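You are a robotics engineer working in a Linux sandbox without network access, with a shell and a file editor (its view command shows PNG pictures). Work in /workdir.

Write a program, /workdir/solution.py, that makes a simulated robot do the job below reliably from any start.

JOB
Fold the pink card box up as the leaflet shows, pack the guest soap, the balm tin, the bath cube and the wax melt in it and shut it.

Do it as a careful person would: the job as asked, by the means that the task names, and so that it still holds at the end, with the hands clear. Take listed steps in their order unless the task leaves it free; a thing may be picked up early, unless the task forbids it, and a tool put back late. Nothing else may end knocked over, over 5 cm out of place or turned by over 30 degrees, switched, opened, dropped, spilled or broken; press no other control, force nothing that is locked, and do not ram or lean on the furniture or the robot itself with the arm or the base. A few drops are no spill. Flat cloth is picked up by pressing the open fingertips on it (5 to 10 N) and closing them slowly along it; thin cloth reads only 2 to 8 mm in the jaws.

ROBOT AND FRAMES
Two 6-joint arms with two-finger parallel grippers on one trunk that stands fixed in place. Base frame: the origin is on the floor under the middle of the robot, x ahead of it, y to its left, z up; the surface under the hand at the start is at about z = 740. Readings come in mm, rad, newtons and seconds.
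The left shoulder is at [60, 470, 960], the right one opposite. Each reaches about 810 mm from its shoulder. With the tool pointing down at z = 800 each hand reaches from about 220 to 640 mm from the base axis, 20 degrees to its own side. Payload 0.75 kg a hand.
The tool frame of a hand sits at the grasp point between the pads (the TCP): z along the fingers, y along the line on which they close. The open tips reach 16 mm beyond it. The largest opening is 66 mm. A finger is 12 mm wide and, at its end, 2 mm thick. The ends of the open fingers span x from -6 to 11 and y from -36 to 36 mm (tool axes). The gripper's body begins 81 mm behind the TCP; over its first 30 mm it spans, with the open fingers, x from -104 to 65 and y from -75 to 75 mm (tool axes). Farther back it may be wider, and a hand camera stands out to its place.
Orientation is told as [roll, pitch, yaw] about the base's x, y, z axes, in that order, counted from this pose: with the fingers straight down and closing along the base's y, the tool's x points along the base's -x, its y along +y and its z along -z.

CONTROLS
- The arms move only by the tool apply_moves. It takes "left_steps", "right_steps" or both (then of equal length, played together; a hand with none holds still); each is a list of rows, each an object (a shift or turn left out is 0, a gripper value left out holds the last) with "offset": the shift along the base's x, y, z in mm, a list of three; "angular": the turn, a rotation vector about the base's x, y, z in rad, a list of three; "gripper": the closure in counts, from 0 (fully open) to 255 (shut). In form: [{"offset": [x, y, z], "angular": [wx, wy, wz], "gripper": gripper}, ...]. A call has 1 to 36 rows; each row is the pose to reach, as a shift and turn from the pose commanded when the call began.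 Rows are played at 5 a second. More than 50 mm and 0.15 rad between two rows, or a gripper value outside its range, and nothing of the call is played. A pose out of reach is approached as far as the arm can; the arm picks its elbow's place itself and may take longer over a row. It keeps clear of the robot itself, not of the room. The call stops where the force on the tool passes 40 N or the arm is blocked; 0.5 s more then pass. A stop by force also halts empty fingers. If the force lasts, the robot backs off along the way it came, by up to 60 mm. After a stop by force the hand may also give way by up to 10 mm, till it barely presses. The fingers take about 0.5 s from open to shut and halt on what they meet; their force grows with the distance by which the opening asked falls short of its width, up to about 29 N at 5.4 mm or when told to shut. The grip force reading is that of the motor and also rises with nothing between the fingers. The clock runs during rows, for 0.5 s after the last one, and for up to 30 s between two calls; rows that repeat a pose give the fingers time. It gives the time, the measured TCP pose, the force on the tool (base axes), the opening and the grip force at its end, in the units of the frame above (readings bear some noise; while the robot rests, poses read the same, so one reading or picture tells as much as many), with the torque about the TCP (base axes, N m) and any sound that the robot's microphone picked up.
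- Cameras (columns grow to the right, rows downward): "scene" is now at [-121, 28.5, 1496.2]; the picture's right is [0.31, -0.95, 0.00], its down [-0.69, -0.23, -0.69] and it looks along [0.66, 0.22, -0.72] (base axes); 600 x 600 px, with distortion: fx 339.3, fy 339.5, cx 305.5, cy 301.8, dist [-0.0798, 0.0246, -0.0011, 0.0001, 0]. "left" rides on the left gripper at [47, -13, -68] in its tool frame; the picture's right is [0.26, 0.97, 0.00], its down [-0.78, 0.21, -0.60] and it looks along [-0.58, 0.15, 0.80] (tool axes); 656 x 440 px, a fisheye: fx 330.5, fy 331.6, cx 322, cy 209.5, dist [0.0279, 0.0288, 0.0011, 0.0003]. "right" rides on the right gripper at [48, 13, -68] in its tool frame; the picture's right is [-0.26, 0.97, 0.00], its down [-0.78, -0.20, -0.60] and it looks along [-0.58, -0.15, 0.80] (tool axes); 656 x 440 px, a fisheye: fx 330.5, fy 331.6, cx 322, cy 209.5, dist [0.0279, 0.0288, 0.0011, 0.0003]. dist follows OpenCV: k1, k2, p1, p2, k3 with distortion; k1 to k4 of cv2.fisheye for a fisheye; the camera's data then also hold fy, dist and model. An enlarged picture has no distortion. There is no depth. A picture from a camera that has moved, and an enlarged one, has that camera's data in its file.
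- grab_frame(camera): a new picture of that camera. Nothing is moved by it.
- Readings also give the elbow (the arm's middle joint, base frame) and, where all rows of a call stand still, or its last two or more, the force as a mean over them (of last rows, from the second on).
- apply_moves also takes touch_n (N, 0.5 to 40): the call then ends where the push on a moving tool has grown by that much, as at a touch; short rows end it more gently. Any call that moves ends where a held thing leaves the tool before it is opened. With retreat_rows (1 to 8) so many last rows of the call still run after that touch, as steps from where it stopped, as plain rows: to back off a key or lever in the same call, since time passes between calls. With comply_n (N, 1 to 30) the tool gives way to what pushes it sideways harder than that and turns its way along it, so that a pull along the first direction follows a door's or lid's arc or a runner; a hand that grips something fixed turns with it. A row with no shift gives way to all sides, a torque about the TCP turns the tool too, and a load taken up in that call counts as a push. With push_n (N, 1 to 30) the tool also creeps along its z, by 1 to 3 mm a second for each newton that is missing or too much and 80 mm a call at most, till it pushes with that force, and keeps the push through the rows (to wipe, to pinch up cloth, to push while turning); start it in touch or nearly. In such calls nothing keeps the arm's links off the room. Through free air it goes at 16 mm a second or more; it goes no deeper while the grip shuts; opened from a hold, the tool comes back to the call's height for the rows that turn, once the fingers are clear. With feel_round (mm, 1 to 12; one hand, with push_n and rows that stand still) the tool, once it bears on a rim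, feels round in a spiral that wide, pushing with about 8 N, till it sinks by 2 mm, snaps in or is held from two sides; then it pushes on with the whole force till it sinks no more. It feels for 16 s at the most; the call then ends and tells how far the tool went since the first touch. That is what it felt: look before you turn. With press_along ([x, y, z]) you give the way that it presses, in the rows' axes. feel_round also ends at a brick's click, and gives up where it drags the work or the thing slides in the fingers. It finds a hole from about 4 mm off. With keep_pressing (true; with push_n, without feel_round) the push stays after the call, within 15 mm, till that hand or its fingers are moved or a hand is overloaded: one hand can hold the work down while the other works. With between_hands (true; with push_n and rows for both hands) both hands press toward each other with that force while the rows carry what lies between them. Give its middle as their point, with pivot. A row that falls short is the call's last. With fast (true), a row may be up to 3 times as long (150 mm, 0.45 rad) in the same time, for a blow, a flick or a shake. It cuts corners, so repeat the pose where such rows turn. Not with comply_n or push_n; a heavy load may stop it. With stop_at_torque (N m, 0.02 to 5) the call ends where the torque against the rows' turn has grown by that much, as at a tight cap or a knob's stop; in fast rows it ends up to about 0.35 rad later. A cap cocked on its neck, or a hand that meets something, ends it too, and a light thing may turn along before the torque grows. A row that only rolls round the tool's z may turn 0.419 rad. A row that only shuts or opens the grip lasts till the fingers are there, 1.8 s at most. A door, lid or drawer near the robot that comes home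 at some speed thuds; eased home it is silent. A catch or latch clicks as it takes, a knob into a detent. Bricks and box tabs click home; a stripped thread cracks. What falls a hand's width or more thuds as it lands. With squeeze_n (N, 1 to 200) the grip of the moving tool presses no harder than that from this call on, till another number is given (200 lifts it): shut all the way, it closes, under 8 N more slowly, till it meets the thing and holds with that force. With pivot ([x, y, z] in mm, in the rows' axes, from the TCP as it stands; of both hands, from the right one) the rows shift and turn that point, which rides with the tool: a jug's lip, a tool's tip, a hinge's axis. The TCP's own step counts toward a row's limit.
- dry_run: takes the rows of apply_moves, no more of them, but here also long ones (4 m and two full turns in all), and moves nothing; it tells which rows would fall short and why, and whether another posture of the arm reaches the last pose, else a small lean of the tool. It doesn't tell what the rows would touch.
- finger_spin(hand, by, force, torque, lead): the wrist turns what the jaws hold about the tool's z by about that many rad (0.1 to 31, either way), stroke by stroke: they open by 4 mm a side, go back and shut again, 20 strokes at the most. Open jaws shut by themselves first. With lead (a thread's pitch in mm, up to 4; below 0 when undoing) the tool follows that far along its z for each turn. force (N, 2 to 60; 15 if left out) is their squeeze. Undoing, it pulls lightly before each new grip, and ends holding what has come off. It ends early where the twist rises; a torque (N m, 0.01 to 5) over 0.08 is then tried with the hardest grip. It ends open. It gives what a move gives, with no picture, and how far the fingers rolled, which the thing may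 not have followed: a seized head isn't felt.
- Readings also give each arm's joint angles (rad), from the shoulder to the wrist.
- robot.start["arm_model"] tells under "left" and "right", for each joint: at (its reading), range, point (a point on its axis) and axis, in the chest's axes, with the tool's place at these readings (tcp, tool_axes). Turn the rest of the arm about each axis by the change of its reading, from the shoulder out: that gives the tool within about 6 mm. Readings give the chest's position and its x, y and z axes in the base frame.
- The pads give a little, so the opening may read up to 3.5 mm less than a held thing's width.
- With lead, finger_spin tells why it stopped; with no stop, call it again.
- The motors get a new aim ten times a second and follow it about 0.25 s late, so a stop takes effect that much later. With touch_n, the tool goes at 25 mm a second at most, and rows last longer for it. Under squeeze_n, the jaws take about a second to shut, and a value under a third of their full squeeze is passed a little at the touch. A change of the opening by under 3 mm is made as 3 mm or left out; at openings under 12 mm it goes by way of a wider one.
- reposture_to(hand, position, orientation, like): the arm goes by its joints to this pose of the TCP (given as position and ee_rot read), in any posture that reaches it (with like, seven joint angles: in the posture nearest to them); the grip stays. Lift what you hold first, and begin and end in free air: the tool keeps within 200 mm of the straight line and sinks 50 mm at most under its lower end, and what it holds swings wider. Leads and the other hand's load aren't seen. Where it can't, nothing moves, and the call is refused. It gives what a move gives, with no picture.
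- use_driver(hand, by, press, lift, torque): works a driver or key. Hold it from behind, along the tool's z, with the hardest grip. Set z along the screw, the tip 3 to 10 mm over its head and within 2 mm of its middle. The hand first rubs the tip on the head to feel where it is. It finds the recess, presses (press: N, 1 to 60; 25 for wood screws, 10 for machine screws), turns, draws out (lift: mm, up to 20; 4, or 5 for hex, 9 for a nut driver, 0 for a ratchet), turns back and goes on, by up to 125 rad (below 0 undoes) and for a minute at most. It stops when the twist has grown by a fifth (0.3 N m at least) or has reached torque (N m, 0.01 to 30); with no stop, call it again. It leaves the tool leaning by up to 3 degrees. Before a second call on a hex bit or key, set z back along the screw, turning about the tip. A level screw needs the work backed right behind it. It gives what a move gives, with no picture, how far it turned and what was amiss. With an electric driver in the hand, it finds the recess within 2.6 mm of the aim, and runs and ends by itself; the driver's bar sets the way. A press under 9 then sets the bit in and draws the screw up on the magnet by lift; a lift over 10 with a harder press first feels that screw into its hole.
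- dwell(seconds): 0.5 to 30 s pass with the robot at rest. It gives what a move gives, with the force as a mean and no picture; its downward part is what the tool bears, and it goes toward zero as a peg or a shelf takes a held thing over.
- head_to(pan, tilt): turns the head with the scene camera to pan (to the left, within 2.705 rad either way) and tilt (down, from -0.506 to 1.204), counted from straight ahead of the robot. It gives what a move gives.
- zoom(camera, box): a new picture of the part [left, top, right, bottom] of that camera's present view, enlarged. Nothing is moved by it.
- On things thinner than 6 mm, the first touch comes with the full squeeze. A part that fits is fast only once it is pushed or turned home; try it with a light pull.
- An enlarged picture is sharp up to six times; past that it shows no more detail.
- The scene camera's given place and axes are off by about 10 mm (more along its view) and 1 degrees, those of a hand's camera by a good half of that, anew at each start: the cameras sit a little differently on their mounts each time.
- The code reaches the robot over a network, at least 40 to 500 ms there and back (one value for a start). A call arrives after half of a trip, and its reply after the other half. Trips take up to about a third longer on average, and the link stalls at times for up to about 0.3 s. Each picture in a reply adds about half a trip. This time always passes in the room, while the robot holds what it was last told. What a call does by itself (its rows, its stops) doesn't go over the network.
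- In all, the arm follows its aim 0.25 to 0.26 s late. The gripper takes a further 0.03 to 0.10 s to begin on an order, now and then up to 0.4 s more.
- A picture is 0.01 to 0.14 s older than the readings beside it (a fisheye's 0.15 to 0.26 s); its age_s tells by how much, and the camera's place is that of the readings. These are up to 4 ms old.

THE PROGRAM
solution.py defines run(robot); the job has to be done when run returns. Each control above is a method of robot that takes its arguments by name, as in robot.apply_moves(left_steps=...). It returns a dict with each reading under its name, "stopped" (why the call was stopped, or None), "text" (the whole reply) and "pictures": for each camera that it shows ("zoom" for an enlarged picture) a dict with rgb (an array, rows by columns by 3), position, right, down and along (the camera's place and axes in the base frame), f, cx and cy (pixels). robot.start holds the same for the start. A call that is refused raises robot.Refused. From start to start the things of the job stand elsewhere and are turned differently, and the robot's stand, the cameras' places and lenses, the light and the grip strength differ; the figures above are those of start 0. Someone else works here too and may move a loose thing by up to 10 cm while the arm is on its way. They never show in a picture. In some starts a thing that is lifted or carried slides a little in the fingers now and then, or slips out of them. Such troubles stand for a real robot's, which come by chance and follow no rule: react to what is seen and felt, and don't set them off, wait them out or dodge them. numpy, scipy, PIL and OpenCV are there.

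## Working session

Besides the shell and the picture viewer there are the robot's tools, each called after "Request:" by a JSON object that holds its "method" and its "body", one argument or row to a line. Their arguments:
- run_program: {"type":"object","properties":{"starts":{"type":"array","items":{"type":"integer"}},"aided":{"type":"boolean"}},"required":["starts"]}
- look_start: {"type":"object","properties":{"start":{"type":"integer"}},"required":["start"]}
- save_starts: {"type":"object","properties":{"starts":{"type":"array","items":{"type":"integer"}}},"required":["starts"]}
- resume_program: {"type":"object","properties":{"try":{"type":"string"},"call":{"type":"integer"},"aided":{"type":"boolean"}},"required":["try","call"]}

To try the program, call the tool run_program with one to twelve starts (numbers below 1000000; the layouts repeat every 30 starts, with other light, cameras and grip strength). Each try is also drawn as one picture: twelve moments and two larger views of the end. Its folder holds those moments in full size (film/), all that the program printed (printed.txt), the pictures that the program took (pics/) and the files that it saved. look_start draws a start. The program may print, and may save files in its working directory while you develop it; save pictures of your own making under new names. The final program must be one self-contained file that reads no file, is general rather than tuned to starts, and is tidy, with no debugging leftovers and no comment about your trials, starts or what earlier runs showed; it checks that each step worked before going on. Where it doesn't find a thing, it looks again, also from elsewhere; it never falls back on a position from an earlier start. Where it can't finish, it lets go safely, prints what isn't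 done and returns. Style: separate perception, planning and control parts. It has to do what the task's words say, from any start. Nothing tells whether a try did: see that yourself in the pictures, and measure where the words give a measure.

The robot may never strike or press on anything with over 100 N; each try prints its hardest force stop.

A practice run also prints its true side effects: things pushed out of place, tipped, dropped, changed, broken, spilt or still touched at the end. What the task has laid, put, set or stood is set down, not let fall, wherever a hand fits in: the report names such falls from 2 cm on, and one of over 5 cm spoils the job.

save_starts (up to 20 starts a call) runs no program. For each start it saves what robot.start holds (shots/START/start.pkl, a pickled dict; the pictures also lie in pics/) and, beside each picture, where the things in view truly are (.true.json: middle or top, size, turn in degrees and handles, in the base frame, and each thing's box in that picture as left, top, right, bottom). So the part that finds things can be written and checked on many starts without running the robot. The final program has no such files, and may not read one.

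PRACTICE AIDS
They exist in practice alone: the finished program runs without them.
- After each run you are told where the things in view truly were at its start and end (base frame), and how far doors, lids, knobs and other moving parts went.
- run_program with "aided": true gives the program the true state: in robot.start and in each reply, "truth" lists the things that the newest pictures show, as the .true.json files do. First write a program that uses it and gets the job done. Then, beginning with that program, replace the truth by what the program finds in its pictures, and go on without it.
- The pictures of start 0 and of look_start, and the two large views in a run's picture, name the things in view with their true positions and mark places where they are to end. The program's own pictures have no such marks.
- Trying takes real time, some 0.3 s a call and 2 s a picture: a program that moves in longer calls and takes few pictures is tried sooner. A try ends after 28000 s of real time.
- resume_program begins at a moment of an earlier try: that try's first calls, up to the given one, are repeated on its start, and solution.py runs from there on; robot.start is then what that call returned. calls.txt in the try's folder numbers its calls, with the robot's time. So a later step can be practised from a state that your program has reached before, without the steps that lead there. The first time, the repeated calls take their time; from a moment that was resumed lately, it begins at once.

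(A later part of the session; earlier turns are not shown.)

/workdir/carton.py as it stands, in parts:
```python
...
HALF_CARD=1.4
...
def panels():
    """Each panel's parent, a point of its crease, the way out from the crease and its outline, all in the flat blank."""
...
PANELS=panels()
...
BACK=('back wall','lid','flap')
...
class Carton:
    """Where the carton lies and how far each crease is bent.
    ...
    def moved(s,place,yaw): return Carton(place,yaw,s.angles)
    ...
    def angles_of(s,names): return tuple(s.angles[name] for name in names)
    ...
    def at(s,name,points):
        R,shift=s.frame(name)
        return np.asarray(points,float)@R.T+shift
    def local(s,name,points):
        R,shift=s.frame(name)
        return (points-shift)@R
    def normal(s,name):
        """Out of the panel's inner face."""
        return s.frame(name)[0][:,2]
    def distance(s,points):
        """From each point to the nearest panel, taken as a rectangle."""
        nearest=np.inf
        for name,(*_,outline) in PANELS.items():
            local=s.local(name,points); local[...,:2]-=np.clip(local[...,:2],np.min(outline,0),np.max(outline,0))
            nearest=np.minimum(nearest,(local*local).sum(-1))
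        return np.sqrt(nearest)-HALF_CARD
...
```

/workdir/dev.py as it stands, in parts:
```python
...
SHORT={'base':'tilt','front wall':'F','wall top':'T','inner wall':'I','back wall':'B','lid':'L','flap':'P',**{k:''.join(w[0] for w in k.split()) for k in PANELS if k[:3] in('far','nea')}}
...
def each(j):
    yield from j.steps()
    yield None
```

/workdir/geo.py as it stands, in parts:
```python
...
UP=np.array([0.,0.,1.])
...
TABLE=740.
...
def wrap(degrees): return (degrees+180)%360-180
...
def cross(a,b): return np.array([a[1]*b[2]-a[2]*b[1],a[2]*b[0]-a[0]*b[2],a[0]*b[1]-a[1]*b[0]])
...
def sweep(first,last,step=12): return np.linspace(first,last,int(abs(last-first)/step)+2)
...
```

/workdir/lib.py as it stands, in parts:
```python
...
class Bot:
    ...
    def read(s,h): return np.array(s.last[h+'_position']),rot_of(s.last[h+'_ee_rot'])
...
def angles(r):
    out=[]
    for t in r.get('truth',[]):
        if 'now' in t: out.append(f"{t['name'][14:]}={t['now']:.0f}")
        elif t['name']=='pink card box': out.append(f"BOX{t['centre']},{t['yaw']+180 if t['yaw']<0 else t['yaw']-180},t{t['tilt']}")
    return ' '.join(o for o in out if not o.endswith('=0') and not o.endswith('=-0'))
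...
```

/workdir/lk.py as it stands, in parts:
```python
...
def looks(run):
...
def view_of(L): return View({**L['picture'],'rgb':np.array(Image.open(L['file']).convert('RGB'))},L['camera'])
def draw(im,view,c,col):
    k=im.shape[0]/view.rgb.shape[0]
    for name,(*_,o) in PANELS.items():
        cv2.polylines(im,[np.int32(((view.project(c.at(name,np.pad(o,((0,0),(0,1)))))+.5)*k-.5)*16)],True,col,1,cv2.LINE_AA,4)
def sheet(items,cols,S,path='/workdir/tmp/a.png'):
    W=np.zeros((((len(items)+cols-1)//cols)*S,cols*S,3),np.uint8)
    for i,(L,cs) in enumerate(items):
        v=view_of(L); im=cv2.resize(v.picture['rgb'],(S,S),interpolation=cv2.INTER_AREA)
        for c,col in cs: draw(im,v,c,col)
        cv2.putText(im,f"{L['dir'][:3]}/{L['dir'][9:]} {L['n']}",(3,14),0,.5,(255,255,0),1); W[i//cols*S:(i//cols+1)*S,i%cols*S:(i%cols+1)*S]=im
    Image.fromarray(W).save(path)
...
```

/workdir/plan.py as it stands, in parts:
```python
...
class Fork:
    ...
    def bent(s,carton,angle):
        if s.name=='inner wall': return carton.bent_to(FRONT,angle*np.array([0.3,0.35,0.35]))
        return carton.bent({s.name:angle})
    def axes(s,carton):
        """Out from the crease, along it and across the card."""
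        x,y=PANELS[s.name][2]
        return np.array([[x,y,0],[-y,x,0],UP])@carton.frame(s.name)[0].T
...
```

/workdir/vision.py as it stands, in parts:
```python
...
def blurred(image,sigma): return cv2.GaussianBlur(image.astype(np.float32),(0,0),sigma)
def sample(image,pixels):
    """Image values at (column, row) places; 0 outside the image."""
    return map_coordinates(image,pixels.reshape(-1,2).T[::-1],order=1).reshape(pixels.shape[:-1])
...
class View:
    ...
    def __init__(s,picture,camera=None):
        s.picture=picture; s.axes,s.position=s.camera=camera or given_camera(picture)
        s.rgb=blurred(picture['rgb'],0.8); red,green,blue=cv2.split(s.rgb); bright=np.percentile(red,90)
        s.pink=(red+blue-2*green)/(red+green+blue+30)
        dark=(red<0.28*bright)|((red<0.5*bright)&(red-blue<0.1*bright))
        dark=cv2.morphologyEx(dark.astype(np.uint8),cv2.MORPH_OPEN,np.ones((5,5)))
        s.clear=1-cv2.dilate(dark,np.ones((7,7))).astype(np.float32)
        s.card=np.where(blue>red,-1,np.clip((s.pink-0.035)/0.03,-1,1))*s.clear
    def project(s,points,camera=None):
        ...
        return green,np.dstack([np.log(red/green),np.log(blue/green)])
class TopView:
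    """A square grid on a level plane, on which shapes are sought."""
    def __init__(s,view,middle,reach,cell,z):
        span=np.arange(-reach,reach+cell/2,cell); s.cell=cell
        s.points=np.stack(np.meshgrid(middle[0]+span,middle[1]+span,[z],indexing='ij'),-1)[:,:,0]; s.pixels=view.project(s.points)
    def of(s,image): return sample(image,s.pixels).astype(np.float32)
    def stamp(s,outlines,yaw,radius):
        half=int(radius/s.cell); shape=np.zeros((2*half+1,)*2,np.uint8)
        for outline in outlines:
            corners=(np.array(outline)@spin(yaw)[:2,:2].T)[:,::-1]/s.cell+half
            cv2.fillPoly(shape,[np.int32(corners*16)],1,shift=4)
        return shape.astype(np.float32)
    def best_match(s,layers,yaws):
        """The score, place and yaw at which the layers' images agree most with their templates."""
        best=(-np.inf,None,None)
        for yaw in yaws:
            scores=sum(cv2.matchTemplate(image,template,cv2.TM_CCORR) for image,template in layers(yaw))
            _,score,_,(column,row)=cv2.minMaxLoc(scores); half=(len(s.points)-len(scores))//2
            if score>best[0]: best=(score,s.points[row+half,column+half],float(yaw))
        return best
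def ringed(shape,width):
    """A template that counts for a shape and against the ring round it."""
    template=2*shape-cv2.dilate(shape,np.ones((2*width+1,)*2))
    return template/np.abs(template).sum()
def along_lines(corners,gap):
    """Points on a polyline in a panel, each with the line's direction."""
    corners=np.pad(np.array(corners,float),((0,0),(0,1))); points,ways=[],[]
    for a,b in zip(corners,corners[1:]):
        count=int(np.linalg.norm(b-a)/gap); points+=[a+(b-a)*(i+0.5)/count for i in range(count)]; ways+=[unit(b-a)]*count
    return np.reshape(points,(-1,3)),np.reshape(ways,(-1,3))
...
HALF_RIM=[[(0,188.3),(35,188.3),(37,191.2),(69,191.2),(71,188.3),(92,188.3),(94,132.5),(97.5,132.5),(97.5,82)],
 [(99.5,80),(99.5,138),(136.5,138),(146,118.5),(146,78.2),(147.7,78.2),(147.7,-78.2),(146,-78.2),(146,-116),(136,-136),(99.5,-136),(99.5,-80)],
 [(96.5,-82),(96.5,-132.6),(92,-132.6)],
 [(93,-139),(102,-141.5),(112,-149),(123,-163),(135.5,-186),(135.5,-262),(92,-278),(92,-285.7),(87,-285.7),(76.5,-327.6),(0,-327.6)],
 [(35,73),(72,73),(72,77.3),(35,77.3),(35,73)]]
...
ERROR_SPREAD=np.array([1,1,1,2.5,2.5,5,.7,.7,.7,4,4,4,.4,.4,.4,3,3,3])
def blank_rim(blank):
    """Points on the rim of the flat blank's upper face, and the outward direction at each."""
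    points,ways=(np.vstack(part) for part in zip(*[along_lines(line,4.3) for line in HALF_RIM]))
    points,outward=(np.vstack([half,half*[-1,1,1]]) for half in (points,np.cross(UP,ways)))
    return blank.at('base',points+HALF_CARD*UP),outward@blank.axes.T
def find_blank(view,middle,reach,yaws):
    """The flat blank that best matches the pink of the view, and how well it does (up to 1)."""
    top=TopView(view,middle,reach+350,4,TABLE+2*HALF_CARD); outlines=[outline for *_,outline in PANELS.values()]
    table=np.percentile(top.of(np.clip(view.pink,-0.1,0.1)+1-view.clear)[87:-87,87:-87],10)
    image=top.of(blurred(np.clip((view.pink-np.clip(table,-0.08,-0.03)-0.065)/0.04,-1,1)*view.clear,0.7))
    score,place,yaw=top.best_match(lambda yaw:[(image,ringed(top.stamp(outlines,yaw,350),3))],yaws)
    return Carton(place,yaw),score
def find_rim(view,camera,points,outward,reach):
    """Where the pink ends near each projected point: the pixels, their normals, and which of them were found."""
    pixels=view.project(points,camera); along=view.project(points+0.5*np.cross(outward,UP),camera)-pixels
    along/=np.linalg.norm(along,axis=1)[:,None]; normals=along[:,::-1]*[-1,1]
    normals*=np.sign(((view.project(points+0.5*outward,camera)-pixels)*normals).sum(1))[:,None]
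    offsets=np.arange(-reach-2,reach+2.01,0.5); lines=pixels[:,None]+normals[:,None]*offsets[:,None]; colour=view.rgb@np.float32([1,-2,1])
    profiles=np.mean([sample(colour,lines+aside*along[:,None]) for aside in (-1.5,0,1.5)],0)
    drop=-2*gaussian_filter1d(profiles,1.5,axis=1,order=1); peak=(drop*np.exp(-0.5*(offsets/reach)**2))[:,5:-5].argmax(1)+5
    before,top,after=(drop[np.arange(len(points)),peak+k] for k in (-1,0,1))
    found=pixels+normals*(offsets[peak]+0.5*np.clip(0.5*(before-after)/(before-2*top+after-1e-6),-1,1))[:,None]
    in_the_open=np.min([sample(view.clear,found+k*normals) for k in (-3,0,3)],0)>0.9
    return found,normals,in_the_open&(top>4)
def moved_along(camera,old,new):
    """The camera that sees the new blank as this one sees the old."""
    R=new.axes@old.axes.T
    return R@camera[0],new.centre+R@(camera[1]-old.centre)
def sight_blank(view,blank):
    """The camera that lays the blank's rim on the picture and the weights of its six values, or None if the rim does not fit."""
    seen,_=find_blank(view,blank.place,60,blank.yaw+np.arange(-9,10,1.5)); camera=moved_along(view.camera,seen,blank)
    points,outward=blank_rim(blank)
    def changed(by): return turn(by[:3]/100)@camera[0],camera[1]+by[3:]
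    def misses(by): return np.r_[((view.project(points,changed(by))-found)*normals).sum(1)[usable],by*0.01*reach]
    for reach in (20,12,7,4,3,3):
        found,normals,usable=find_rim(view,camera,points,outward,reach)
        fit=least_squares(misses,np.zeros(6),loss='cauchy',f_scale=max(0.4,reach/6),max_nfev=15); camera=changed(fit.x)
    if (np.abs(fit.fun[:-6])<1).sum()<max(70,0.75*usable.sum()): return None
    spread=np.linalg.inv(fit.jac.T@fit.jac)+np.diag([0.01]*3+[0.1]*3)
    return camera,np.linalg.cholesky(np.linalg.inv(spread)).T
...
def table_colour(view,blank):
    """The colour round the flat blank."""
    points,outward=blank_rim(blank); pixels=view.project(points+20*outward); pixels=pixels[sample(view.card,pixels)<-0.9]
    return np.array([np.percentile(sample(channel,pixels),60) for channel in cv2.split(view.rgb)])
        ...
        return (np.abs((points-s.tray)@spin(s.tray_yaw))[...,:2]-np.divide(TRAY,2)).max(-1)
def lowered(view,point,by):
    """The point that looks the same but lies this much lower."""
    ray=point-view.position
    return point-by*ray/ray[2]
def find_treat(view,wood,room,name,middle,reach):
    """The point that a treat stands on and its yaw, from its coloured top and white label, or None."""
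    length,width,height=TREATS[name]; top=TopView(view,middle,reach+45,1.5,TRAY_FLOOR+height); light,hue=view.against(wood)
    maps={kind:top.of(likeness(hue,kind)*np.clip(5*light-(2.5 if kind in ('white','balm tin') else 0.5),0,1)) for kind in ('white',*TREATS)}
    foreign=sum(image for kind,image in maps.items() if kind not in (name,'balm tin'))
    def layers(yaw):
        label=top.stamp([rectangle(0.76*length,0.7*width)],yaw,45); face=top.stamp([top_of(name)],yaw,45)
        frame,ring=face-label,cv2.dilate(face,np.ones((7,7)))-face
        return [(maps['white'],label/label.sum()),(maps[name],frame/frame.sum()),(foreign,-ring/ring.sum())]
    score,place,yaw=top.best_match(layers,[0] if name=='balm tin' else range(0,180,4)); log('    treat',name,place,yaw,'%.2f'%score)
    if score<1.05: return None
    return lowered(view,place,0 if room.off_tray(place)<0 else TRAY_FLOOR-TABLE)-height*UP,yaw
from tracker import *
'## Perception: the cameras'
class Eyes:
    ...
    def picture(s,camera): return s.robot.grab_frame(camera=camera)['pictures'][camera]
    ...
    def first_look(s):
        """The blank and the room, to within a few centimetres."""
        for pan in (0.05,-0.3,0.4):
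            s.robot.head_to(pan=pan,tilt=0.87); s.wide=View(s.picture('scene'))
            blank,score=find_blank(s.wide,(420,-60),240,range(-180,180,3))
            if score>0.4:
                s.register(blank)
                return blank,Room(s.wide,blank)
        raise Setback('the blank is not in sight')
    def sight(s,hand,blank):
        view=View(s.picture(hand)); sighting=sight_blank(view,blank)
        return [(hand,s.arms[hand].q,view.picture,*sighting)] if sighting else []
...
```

View /workdir/tmp/a.png

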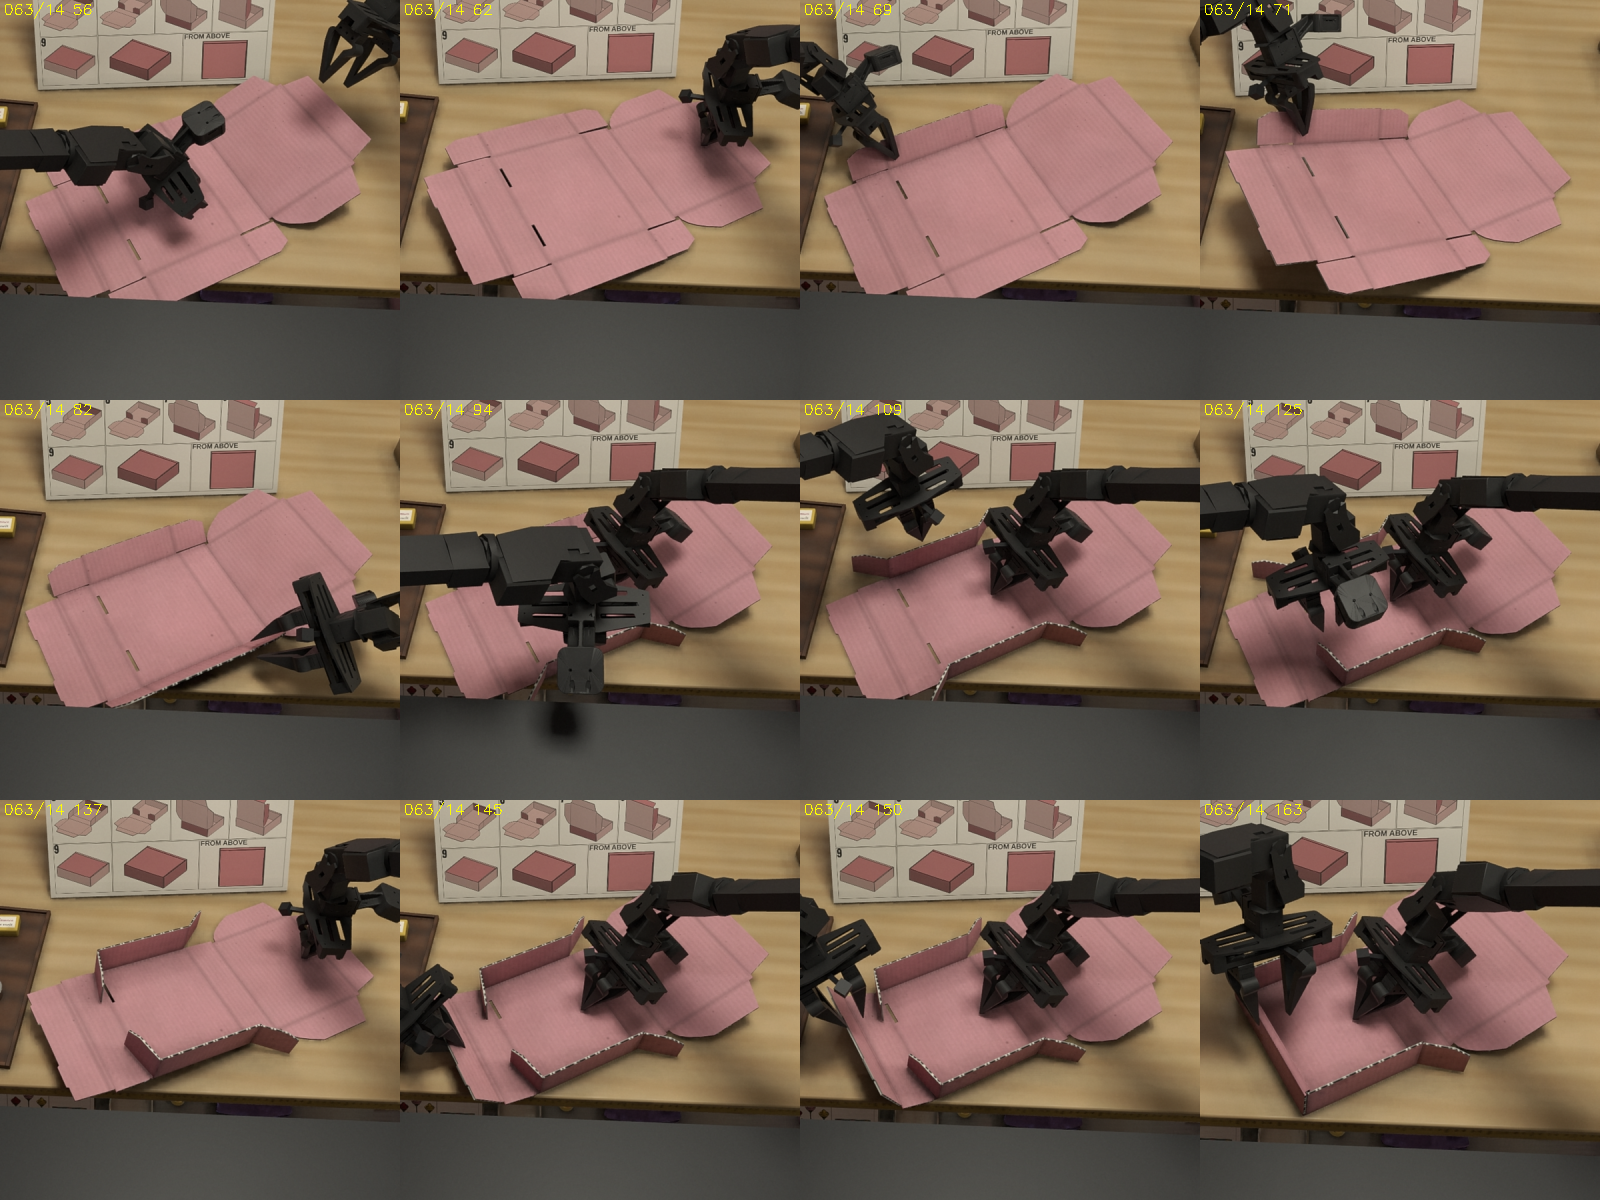

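```bash
cd /workdir; python3 lk.py 063_start14 4 400 170 176 182 194 200 208 214 222 225 268 274 297
```

```text
(no output)
```

View /workdir/tmp/a.png

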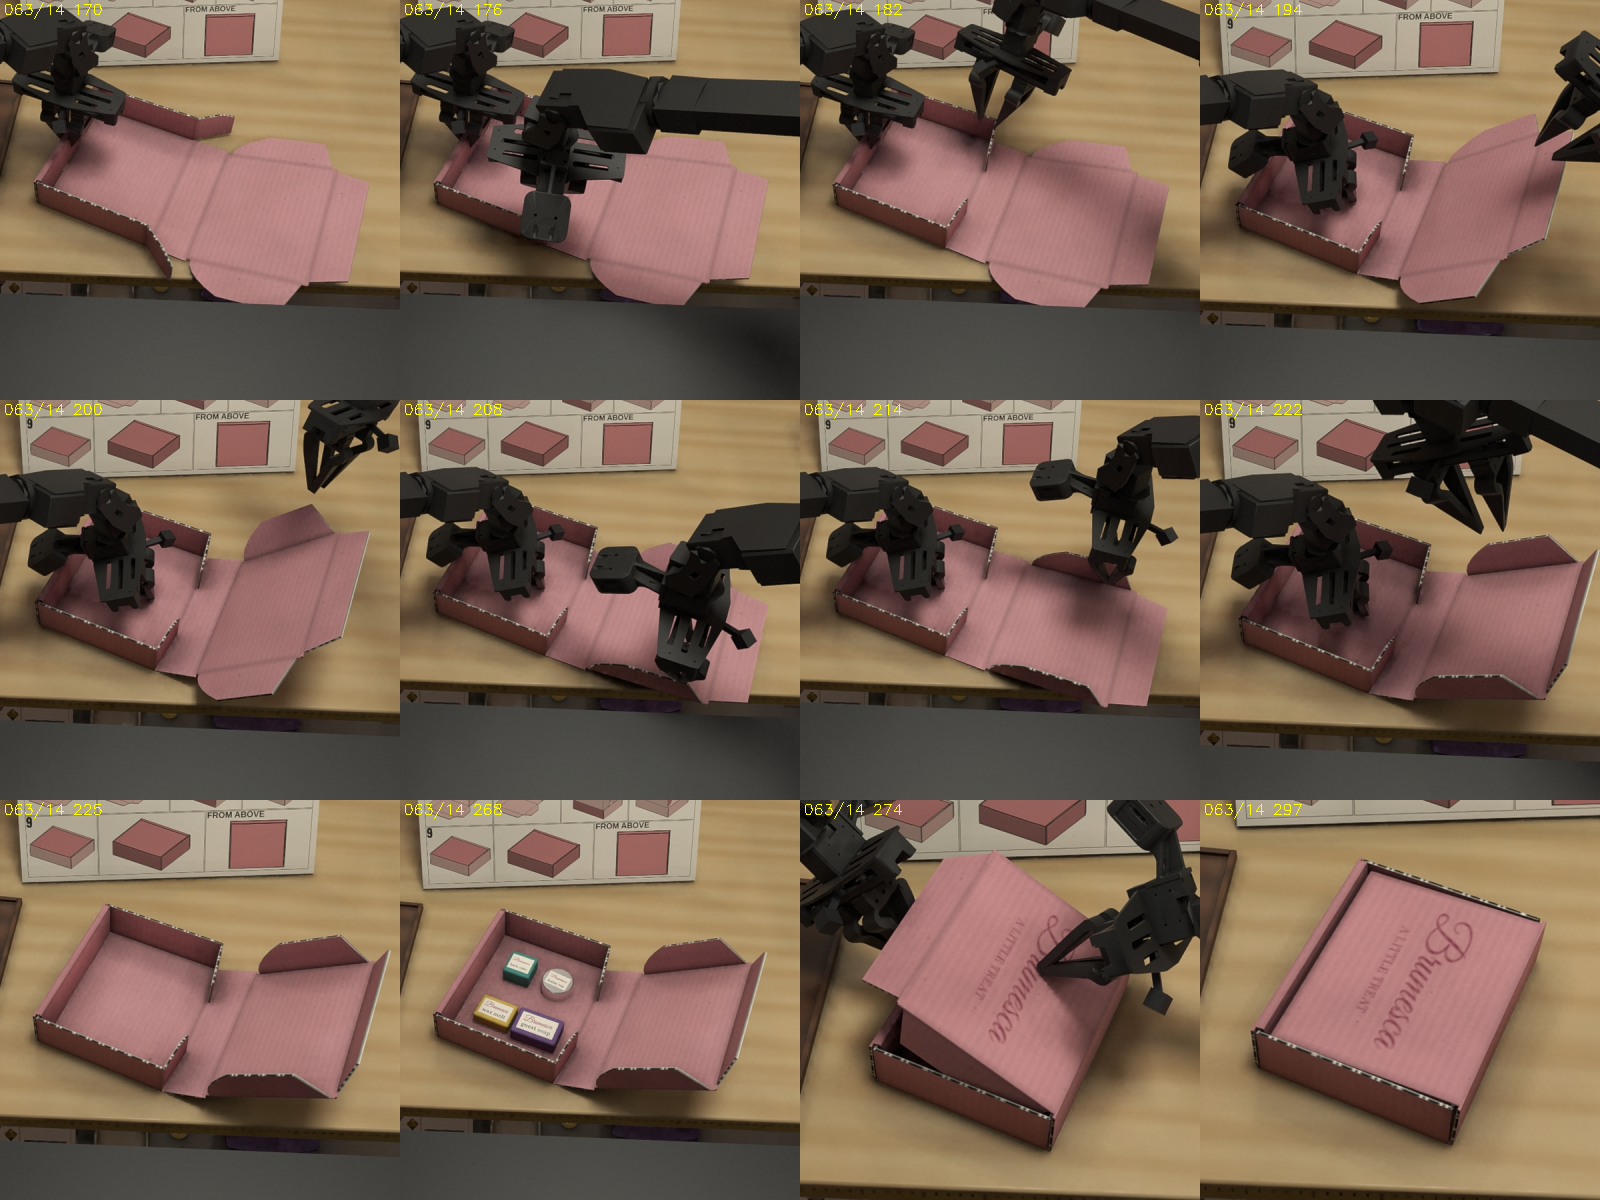

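```bash
cd /workdir; python3 - <<'EOF'
t=open('vision.py').read()
# colour channel, general rim finder, general coarse search
t=t.replace("""        s.pink=(red+blue-2*green)/(red+green+blue+30)
""","""        s.pink=(red+blue-2*green)/(red+green+blue+30); s.colour=(red+blue-2*green)*200/bright
""")
old=t[t.index("def blank_rim"):t.index("def moved_along")]
new='''def blank_rim(blank):
    """Points on the rim of the flat blank's upper face, and the ways outward and along at each."""
    points,ways=(np.vstack(part) for part in zip(*[along_lines(line,4.3) for line in HALF_RIM]))
    points,outward,ways=(np.vstack([half,half*[-1,1,1]]) for half in (points,np.cross(UP,ways),ways))
    return blank.at('base',points+HALF_CARD*UP),outward@blank.axes.T,ways@blank.axes.T
def find_carton(view,carton,reach,turns):
    """The carton, shifted and turned to where it best matches the pink of the view, and how well it does (up to 1)."""
    level=TABLE+2*HALF_CARD; top=TopView(view,carton.place,reach+350,4,level)
    table=np.percentile(top.of(np.clip(view.pink,-0.1,0.1)+1-view.clear)[87:-87,87:-87],10)
    image=top.of(blurred(np.clip((view.pink-np.clip(table,-0.08,-0.03)-0.065)/0.04,-1,1)*view.clear,0.7))
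    def layers(yaw):
        outlines=[lowered(view,face,face[:,2:]-level)[:,:2]-carton.place for face in carton.moved(carton.place,yaw).faces(view.position)]
        return [(image,ringed(top.stamp(outlines,0,350),3))]
    score,place,yaw=top.best_match(layers,carton.yaw+turns)
    return carton.moved(place,wrap(yaw)),score
def rim_in_view(view,camera,points,outward,along):
    """The pixels of points on a rim, and the rim's normals there."""
    pixels,ahead,outside=view.project([points,points+0.5*along,points+0.5*outward],camera)
    normals=(ahead-pixels)[:,::-1]*[-1,1]; normals*=np.where(((outside-pixels)*normals).sum(1)<0,-1,1)[:,None]
    return pixels,normals/np.linalg.norm(normals,axis=1)[:,None]
def find_rim(view,pixels,normals,reach):
    """Where the pink ends near each pixel, how sharply it does, and whether the place is in the open."""
    offsets=np.arange(-reach-2,reach+2.01,0.5); lines=pixels[:,None]+normals[:,None]*offsets[:,None]
    profiles=np.mean([sample(view.colour,lines+aside*normals[:,None,::-1]*[-1,1]) for aside in (-1.5,0,1.5)],0)
    drop=-2*gaussian_filter1d(profiles,1.5,axis=1,order=1); peak=(drop*np.exp(-0.5*(offsets/reach)**2))[:,5:-5].argmax(1)+5
    before,top,after=(drop[np.arange(len(pixels)),peak+k] for k in (-1,0,1))
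    found=pixels+normals*(offsets[peak]+0.5*np.clip(0.5*(before-after)/(before-2*top+after-1e-6),-1,1))[:,None]
    return found,top,np.min([sample(view.clear,found+k*normals) for k in (-3,0,3)],0)>0.9
'''
t=t.replace(old,new)
t=t.replace("seen,_=find_blank(view,blank.place,60,blank.yaw+np.arange(-9,10,1.5)); camera=moved_along(view.camera,seen,blank)\n    points,outward=blank_rim(blank)","seen,_=find_carton(view,blank,60,np.arange(-9,10,1.5)); camera=moved_along(view.camera,seen,blank); rim=blank_rim(blank)")
t=t.replace("view.project(points,changed(by))-found","view.project(rim[0],changed(by))-found")
t=t.replace("        found,normals,usable=find_rim(view,camera,points,outward,reach)\n","        pixels,normals=rim_in_view(view,camera,*rim); found,drop,clear=find_rim(view,pixels,normals,reach); usable=clear&(drop>4)\n")
t=t.replace("points,outward=blank_rim(blank); pixels=view.project(points+20*outward)","points,outward,_=blank_rim(blank); pixels=view.project(points+20*outward)")
t=t.replace("find_blank(s.wide,(420,-60),240,range(-180,180,3))","find_carton(s.wide,Carton((420,-60),0),240,np.arange(-180,180,3))")
old=t[t.index("def lowered"):t.index("def find_treat(")]
t=t.replace(old,'')
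t=t.replace("class TopView:",'''def lowered(view,points,by):
    """The points that look the same but lie this much lower."""
    rays=points-view.position
    return points-by*rays/rays[...,2:]
class TopView:''')
t=t.replace("from tracker import *\n","exec(open('/workdir/tracker.py').read())\n")
open('vision.py','w').write(t)
t=open('carton.py').read()
t=t.replace('''    def distance(s,points):''','''    def faces(s,eye):
        """The corners of each panel's face that is turned to the eye."""
        return [s.at(name,[(x,y,side) for x,y in outline]) for name,(*_,outline) in PANELS.items() for side in [np.sign(s.local(name,eye)[2])*HALF_CARD]]
    def distance(s,points):''')
open('carton.py','w').write(t)
EOF
cat > tracker.py <<'EOF'
'## Perception: the carton as it is being folded'
def panel_rims():
    """Points on the rims of all panels in the flat blank, the ways outward and along at each, and its panel's number."""
    parts=[]
    for number,(*_,outline) in enumerate(PANELS.values()):
        points,along=along_lines(outline+outline[:1],5); sense=np.sign(cv2.contourArea(np.float32(outline),True))
        parts.append((points,sense*np.cross(along,UP),along,np.full(len(points),number)))
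    return [np.concatenate(part) for part in zip(*parts)]
RIM,RIM_OUTWARD,RIM_ALONG,RIM_PANEL=panel_rims()
def panel_map():
    """The number of the panel at each half millimetre of the flat blank, or -1."""
    numbers=np.full((1400,1400),-1,np.int16)
    for number,(*_,outline) in enumerate(PANELS.values()): cv2.fillPoly(numbers,[np.int32(np.round(2*np.array(outline)[:,::-1]+700))],number)
    return numbers
PANEL_MAP=panel_map()
def panel_at(places): return PANEL_MAP[tuple(np.moveaxis(np.clip(2*places[...,:2]+700.5,0,1399).astype(int),-1,0))]
RIM_IS_CUT=panel_at(RIM+1.2*RIM_OUTWARD)<0
def stacked_frames(carton): return [np.array(part) for part in zip(*map(carton.frame,PANELS))]
def placed(carton,points,numbers):
    turns,shifts=stacked_frames(carton)
    return np.einsum('nij,nj->ni',turns[numbers],points)+shifts[numbers]
class Rims:
    """The parts of the panels' rims at which the pink must end in a view: against the room, or at a cut edge in sight."""
    def __init__(s,view,carton):
        turns,shifts=stacked_frames(carton); eyes=np.einsum('pi,pij->pj',view.position-shifts,turns)
        rays=placed(carton,RIM+3*RIM_OUTWARD,RIM_PANEL)-view.position; lengths=np.linalg.norm(rays,axis=1); rays=rays/lengths[:,None]@turns
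        reaches=-eyes[:,2:]/rays[...,2]; hit=panel_at(eyes[:,None]+reaches[...,None]*rays)==np.arange(len(PANELS))[:,None]
        behind=np.where(hit,reaches,np.inf).min(0)-lengths; facing=-(rays[RIM_PANEL,np.arange(len(RIM))]*RIM_OUTWARD).sum(1)
        shown=np.isinf(behind)|(RIM_IS_CUT&(behind>8)&(facing>0.5)); s.panels=RIM_PANEL[shown]
        s.points=RIM[shown]+np.sign(eyes[s.panels,2:])*HALF_CARD*UP
        ways=[np.einsum('nij,nj->ni',turns[s.panels],way[shown]) for way in (RIM_OUTWARD,RIM_ALONG)]
        s.pixels,s.normals=rim_in_view(view,None,placed(carton,s.points,s.panels),*ways)
class Tracker:
    """Fits the carton's place and creases to a view, starting from what is expected of them."""
    def __init__(s,view,expected,loose):
        s.view,s.loose=view,loose; s.prior=s.values(expected)
        s.spread=np.array([20,20,6]+[15 if name in loose else 0.05 if name=='base' else 2.5 for name in PANELS])
        s.slopes=np.gradient(blurred(view.colour,1.6))[::-1]
    def values(s,carton): return np.array([*carton.place,carton.yaw,*carton.angles_of(PANELS)])
    def carton(s,values): return Carton(values[:2],values[2],dict(zip(PANELS,values[3:])))
    def score(s,values):
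        """Counts the pink that the carton covers and the rims that are seen, against how unexpected its angles are."""
        carton=s.carton(values); rims=Rims(s.view,carton); mask=np.zeros(s.view.card.shape,np.uint8)
        for face in carton.faces(s.view.position): cv2.fillPoly(mask,[np.int32(16*s.view.project(face))],1,shift=4)
        drop=-sum(sample(slope,rims.pixels)*normal for slope,normal in zip(s.slopes,rims.normals.T))
        seen=(np.clip(drop/4,0,1)-0.4)@sample(s.view.clear,rims.pixels)
        return cv2.sumElems(s.view.card*mask)[0]/80+seen-np.log1p(((values-s.prior)/s.spread)[3:]**2).sum()*1.5
    def refine(s,values,reaches):
        """Draws the rims to where the pink ends; notes how many points of each panel are in the open, and how many fit."""
        for reach in reaches:
            rims=Rims(s.view,s.carton(values)); found,drop,clear=find_rim(s.view,rims.pixels,rims.normals,reach)
            def misses(values): return ((s.view.project(placed(s.carton(values),rims.points,rims.panels))-found)*rims.normals).sum(1)
            miss=misses(values); slopes=np.array([(misses(values+step)-miss)/0.01 for step in 0.01*np.eye(len(values))]).T
            scale=max(1,reach/4); step=np.zeros(len(values))
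            for _ in range(8):
                weights=clear*np.clip(drop/4-0.5,0,1)/(1+((miss+slopes@step)/scale)**2)/(2*scale)**2
                pull=1/(s.spread**2+0.3*(values+step-s.prior)**2); information=slopes.T*weights@slopes+np.diag(pull)
                step=np.linalg.solve(information,pull*(s.prior-values)-slopes.T*weights@miss)
            values=values+step
        fitting=clear&(drop>2.5)&(np.abs(miss+slopes@step)<2); s.doubt=dict(zip(PANELS,np.sqrt(np.diag(np.linalg.inv(information)))[3:]))
        s.in_the_open,s.fitting=(np.bincount(rims.panels[which],minlength=len(PANELS)) for which in (clear,fitting))
        return values
    def rescan(s,values):
        """Tries other angles for the creases that have been moved and for the panels that are not where they should be."""
        astray=s.in_the_open-2*s.fitting
        for number,name in enumerate(PANELS):
            if name in s.loose or (name!='base' and astray[number]>4):
                turns=np.arange(-21,22,1.5) if name in ('base',*BACK[:2]) else np.arange(-60,61,4)
                values=max((values+turn*np.eye(len(values))[3+number] for turn in turns),key=s.score)
        return values
    def fit(s,start):
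        """The carton, and the share of its rims that fit."""
        values=s.refine(s.values(start),(10,6,4))
        for _ in range(2):
            scanned=s.rescan(values); settled=np.abs(scanned-values).max()<2; values=s.refine(scanned,(4,3) if settled else (8,5,4,3))
            if settled: break
        return s.carton(values),s.fitting.sum()/max(60,s.in_the_open.sum())
EOF
cat > tt.py <<'EOF'
# tracker test: tt.py RUN [calls...]
from lk import *
import geo; geo._log=open('/dev/null','w')
def err(c,t,seen):
    d=c.place-t.place; o=[f"d({d[0]:.1f},{d[1]:.1f},{wrap(c.yaw-t.yaw):.1f})"] if np.abs(d).max()>1.5 or abs(wrap(c.yaw-t.yaw))>.7 else []
    return ' '.join(o+[f"{SHORT[k]}{v-t.angles[k]:+.0f}"+('' if k in seen or k=='base' else '?') for k,v in c.angles.items() if abs(v-t.angles[k])>(1.7 if k in('lid','base','back wall') else 4)])
if __name__=='__main__':
    Ls=looks(sys.argv[1]); ns=[int(a) for a in sys.argv[2:]]; items=[]
    for L in Ls:
        if ns and L['n'] not in ns: continue
        v=view_of(L); t0=time.time(); T=Tracker(v,L['expected'],L['loose']); c,q=T.fit(L['expected']); items.append((L,[(c,(0,255,0))]))
        print(L['dir'][9:],L['n'],'q%.2f'%q,T.in_the_open.sum(),'%.1fs'%(time.time()-t0),err(c,L['true'],L['seen']),'|',' '.join(f"{SHORT[k]}~{T.doubt[k]:.0f}" for k in L['loose'] if T.doubt[k]>2.5))
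    if ns: sheet(items,min(3,len(items)),530 if len(items)>2 else 750)
EOF
export OMP_NUM_THREADS=1; python3 tt.py 063
```

```text
0 38 q1.00 267 0.3s  | 
0 43 q1.00 265 0.3s  | 
0 48 q1.00 261 0.3s  | 
0 52 q1.00 246 0.3s  | 
0 59 q1.00 246 1.1s B-2 L+3 | 
0 66 q0.96 254 1.4s B-2 L+3 | 
0 74 q0.95 261 1.4s L+2 | 
0 82 q0.95 263 1.4s L+2 | 
0 90 q0.95 265 1.3s L+2 | 
0 98 q0.96 265 1.3s B-2 L+2 | 
0 106 q0.96 267 1.4s L+2 | 
14 39 q1.00 245 0.3s  | 
14 42 q1.00 199 0.2s  | 
14 49 q1.00 204 0.8s L+2 | 
14 56 q1.00 206 1.2s  | 
14 62 q0.99 253 1.4s  | 
14 69 q0.97 273 0.8s fs-6 | fs~3
14 71 q0.97 278 0.6s d(4.5,-1.0,-0.2) B-2 L+5? ns-7 nw-5? | 
14 80 q0.98 217 0.8s  | 
14 82 q0.98 213 0.3s  | 
14 86 q0.98 175 0.1s  | 
14 94 q0.99 181 0.9s  | 
14 102 q0.97 298 4.1s fbe-28 | fbe~12
14 109 q0.98 318 2.3s  | 
14 116 q0.99 420 9.6s  | T~10 I~10 P~3
14 119 q0.99 326 0.2s  | 
14 125 q0.99 275 0.7s  | 
14 131 q0.99 288 1.5s ffe+15 | 
14 137 q0.98 329 1.6s d(1.5,-0.0,-0.2) | 
14 145 q0.92 316 0.3s  | 
14 150 q0.92 311 2.3s T-5 I+6 | F~5 T~11 I~11
14 163 q0.97 282 2.1s F+7 T+5 | F~13 T~10 I~11
14 170 q0.98 306 0.1s  | 
14 176 q0.98 171 0.6s  | nbe~15
14 182 q0.99 280 0.3s B+3 | 
14 188 q0.93 271 0.3s  | 
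14 194 q0.91 286 1.7s  | 
14 200 q0.93 307 1.1s  | 
14 208 q0.91 229 1.7s  | 
14 214 q0.92 260 1.6s  | 
14 222 q0.89 313 2.9s L-12? P-5? | 
14 225 q0.88 433 1.6s  | 
14 268 q0.90 434 0.4s  | 
14 274 q0.61 246 2.6s fbe-5 | 
14 297 q0.63 326 1.1s  | 
```

```bash
cd /workdir; export OMP_NUM_THREADS=1; python3 tt.py 063_start14 71 102 131 225 274 297
```

```text
14 71 q0.97 278 0.5s d(4.5,-1.0,-0.2) B-2 L+5? ns-7 nw-5? | 
14 102 q0.97 298 1.6s fbe-28 | fbe~12
14 131 q0.99 288 1.1s ffe+15 | 
14 225 q0.88 433 1.7s  | 
14 274 q0.61 246 3.4s fbe-5 | 
14 297 q0.63 326 0.9s  | 
```

View /workdir/tmp/a.png

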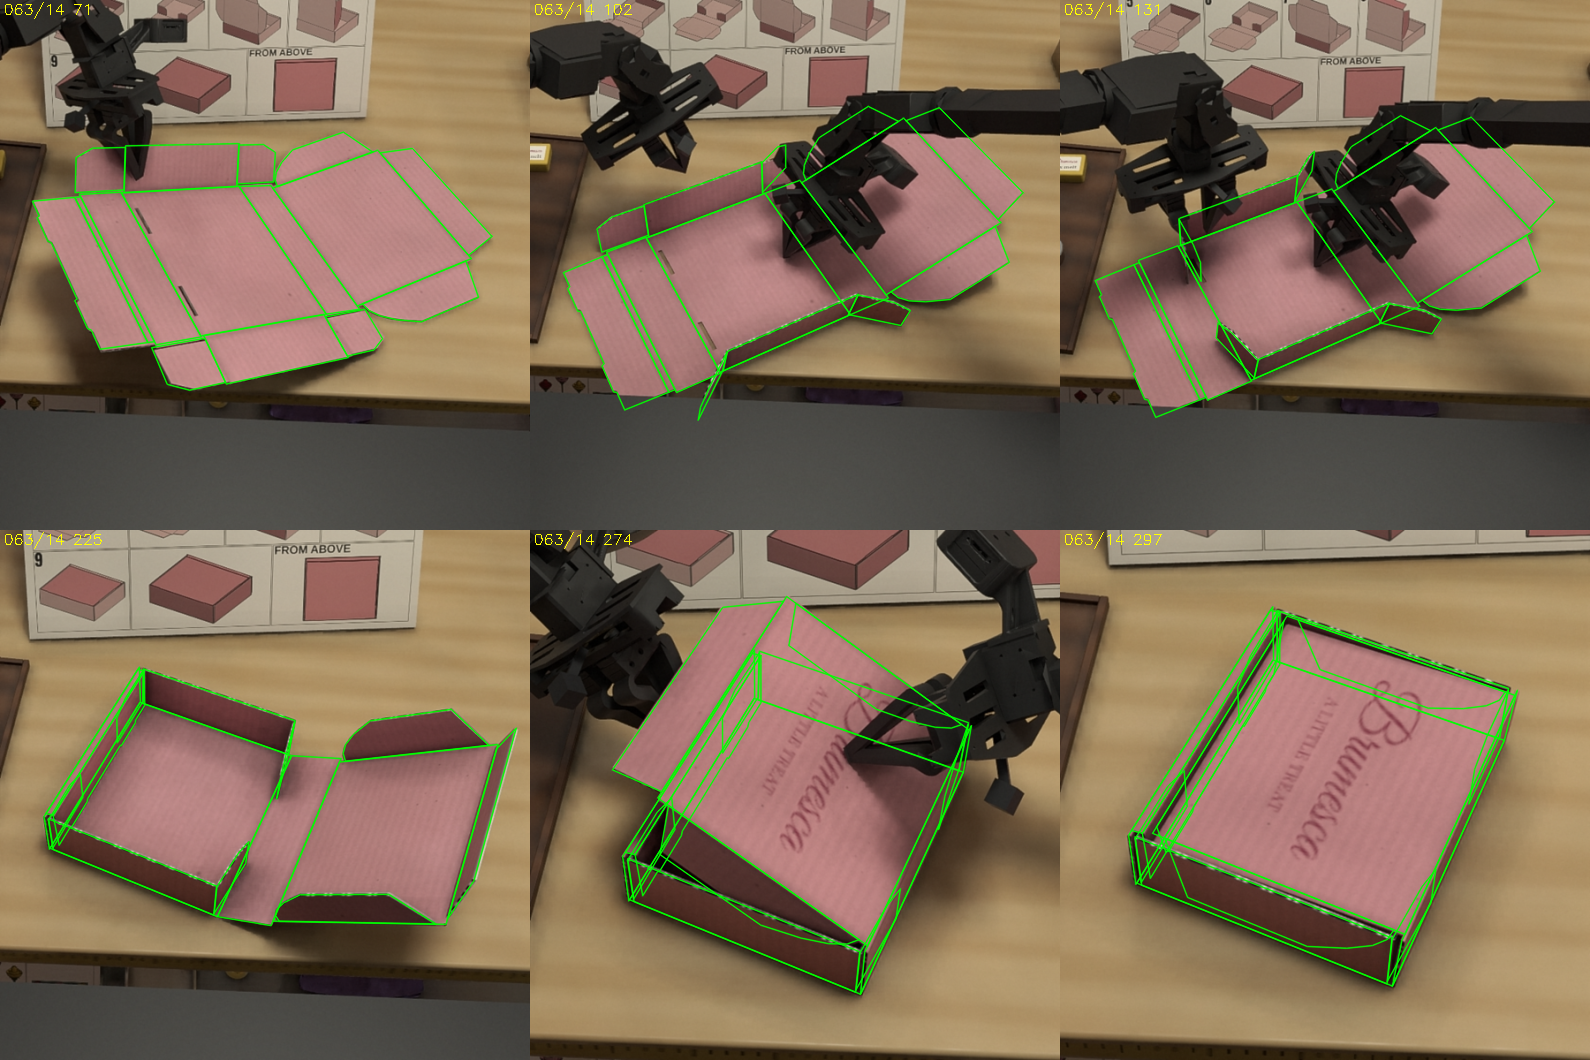

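```bash
cd /workdir; export OMP_NUM_THREADS=1; python3 - <<'EOF'
t=open('tracker.py').read()
t=t.replace("s.panels=RIM_PANEL[shown]\n","s.panels=RIM_PANEL[shown]; s.outer=np.isinf(behind)[shown]\n")
t=t.replace("""        s.in_the_open,s.fitting=(np.bincount(rims.panels[which],minlength=len(PANELS)) for which in (clear,fitting))
""","""        s.astray=np.bincount(rims.panels,clear-2.*fitting,len(PANELS)); s.share=(fitting&rims.outer).sum()/max(60,(clear&rims.outer).sum())
""")
t=t.replace("        astray=s.in_the_open-2*s.fitting\n","")
t=t.replace("astray[number]>4","s.astray[number]>4")
t=t.replace("""                turns=np.arange(-21,22,1.5) if name in ('base',*BACK[:2]) else np.arange(-60,61,4)
                values=max((values+turn*np.eye(len(values))[3+number] for turn in turns),key=s.score)
""","""                step=np.eye(len(values))[3+number]; first,last=(0,30) if name=='base' else (-2,100) if name in BACK[:2] else (-60,120)
                values=max([values]+[values+(angle-values@step)*step for angle in sweep(first,last,(last-first)/45)],key=s.score)
""")
t=t.replace("s.fitting.sum()/max(60,s.in_the_open.sum())","s.share")
open('tracker.py','w').write(t)
t=open('tt.py').read(); t=t.replace("T.in_the_open.sum(),",""); open('tt.py','w').write(t)
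EOF
cat > tmp/t2.py <<'EOF'
import sys; sys.path.insert(0,'/workdir')
from tt import *
Ls=looks(sys.argv[1]); rng=np.random.default_rng(1); mode=sys.argv[2]
for i,L in enumerate(Ls):
    if not L['loose'] and mode!='shift': continue
    v=view_of(L); e=L['expected']; loose=L['loose']
    if mode=='before': e=e.bent({k:Ls[i-1]['true'].angles[k] for k in loose})
    if mode=='after':
        if i+1==len(Ls) or not Ls[i+1]['loose']: continue
        loose=Ls[i+1]['loose']; e=L['true'].bent({k:Ls[i+1]['expected'].angles[k] for k in loose})
    if mode=='shift': e=e.moved(e.place+rng.normal(0,18,2),e.yaw+rng.normal(0,5))
    T=Tracker(v,e,loose); c,q=T.fit(e); s=err(c,L['true'],L['seen']); x=''
    if q<.8 and mode=='shift':
        e2=find_carton(v,e,130,np.arange(-40,41,4))[0]; c,q2=Tracker(v,e2,loose).fit(e2); s=f'-> q{q2:.2f} '+err(c,L['true'],L['seen'])
    if s or q<.85: print(L['n'],'q%.2f'%q,s,end=' | ')
print()
EOF
(python3 tmp/t2.py 063_start14 before; python3 tmp/t2.py 063_start14 shift) > tmp/o1.txt 2>&1 & python3 tmp/t2.py 063_start14 after;  python3 tt.py 063_start14 131 274 297; wait; cat tmp/o1.txt; python3 - <<'EOF'
import sys; sys.path.insert(0,'/workdir')
from tt import *
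L=[L for L in looks('063_start14') if L['n']==131][0]; v=view_of(L); print(v.rgb.shape)
c,q=Tracker(v,L['expected'],L['loose']).fit(L['expected'])
im=cv2.resize(v.picture['rgb'],None,fx=4,fy=4,interpolation=cv2.INTER_CUBIC); b=im.copy(); draw(b,v,c,(0,255,0)); draw(b,v,L['true'],(0,0,255))
p=(v.project(c.at('far front ear',[123,100,0]))*4).astype(int); sl=np.s_[p[1]-250:p[1]+250,p[0]-250:p[0]+250]
Image.fromarray(np.hstack([im[sl],b[sl]])).save('tmp/a.png')
EOF
```

```text
49 q1.00 L+2 | 71 q0.66 d(2.2,1.7,-0.5) tilt-24 I+83 L-22? ns+10 | 94 q0.96 ffe-38? fbe-39 | 102 q0.97 fbe-28 | 109 q0.99 L+2 | 150 q0.74 F+74 T+48 I+91 | 176 q0.99 fbe+122? | 208 q0.91 L-2 fw+4? | 274 q0.66  | 
14 131 q0.98 1.1s ffe+15 | 
14 274 q0.64 5.7s fbe-5 | 
14 297 q0.60 2.2s  | 
49 q1.00 L+2 | 69 q0.97 fs-7 | 71 q0.97 d(4.5,-1.0,-0.2) B-2 L+5? ns-7 nw-4? | 131 q0.98 ffe+16 | 137 q0.98 d(1.5,-0.0,-0.2) | 150 q0.94 T-11 I+12 | 163 q0.79 F-68 T-47 I-91 | 176 q0.95 nbe-83 | 182 q0.99 B+3 | 208 q0.90 nw-82 | 222 q0.87 L-12? P-5? | 274 q0.64 fbe-5 | 297 q0.59 d(-2.0,-0.7,0.2) B+12 L-15? ns-27? | 
49 q1.00 L+2 | 69 q0.96 d(1.5,0.1,-0.4) fs-6 | 71 q0.97 d(4.5,-1.0,-0.2) B-2 L+5? ns-7 nw-5? | 82 q0.20 -> q0.98  | 102 q0.42 -> q0.97 fbe-28 | 131 q0.98 ffe+15 | 150 q0.94 T-5 I+6 | 163 q0.96 F-6 T+5 | 182 q0.99 B+3 | 194 q0.80 -> q0.90  | 222 q0.87 L-12? P-5? | 225 q0.76 -> q0.82  | 274 q0.63 -> q0.65 fbe-5 | 297 q0.68 -> q0.60  | 
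(600, 600, 3)
```

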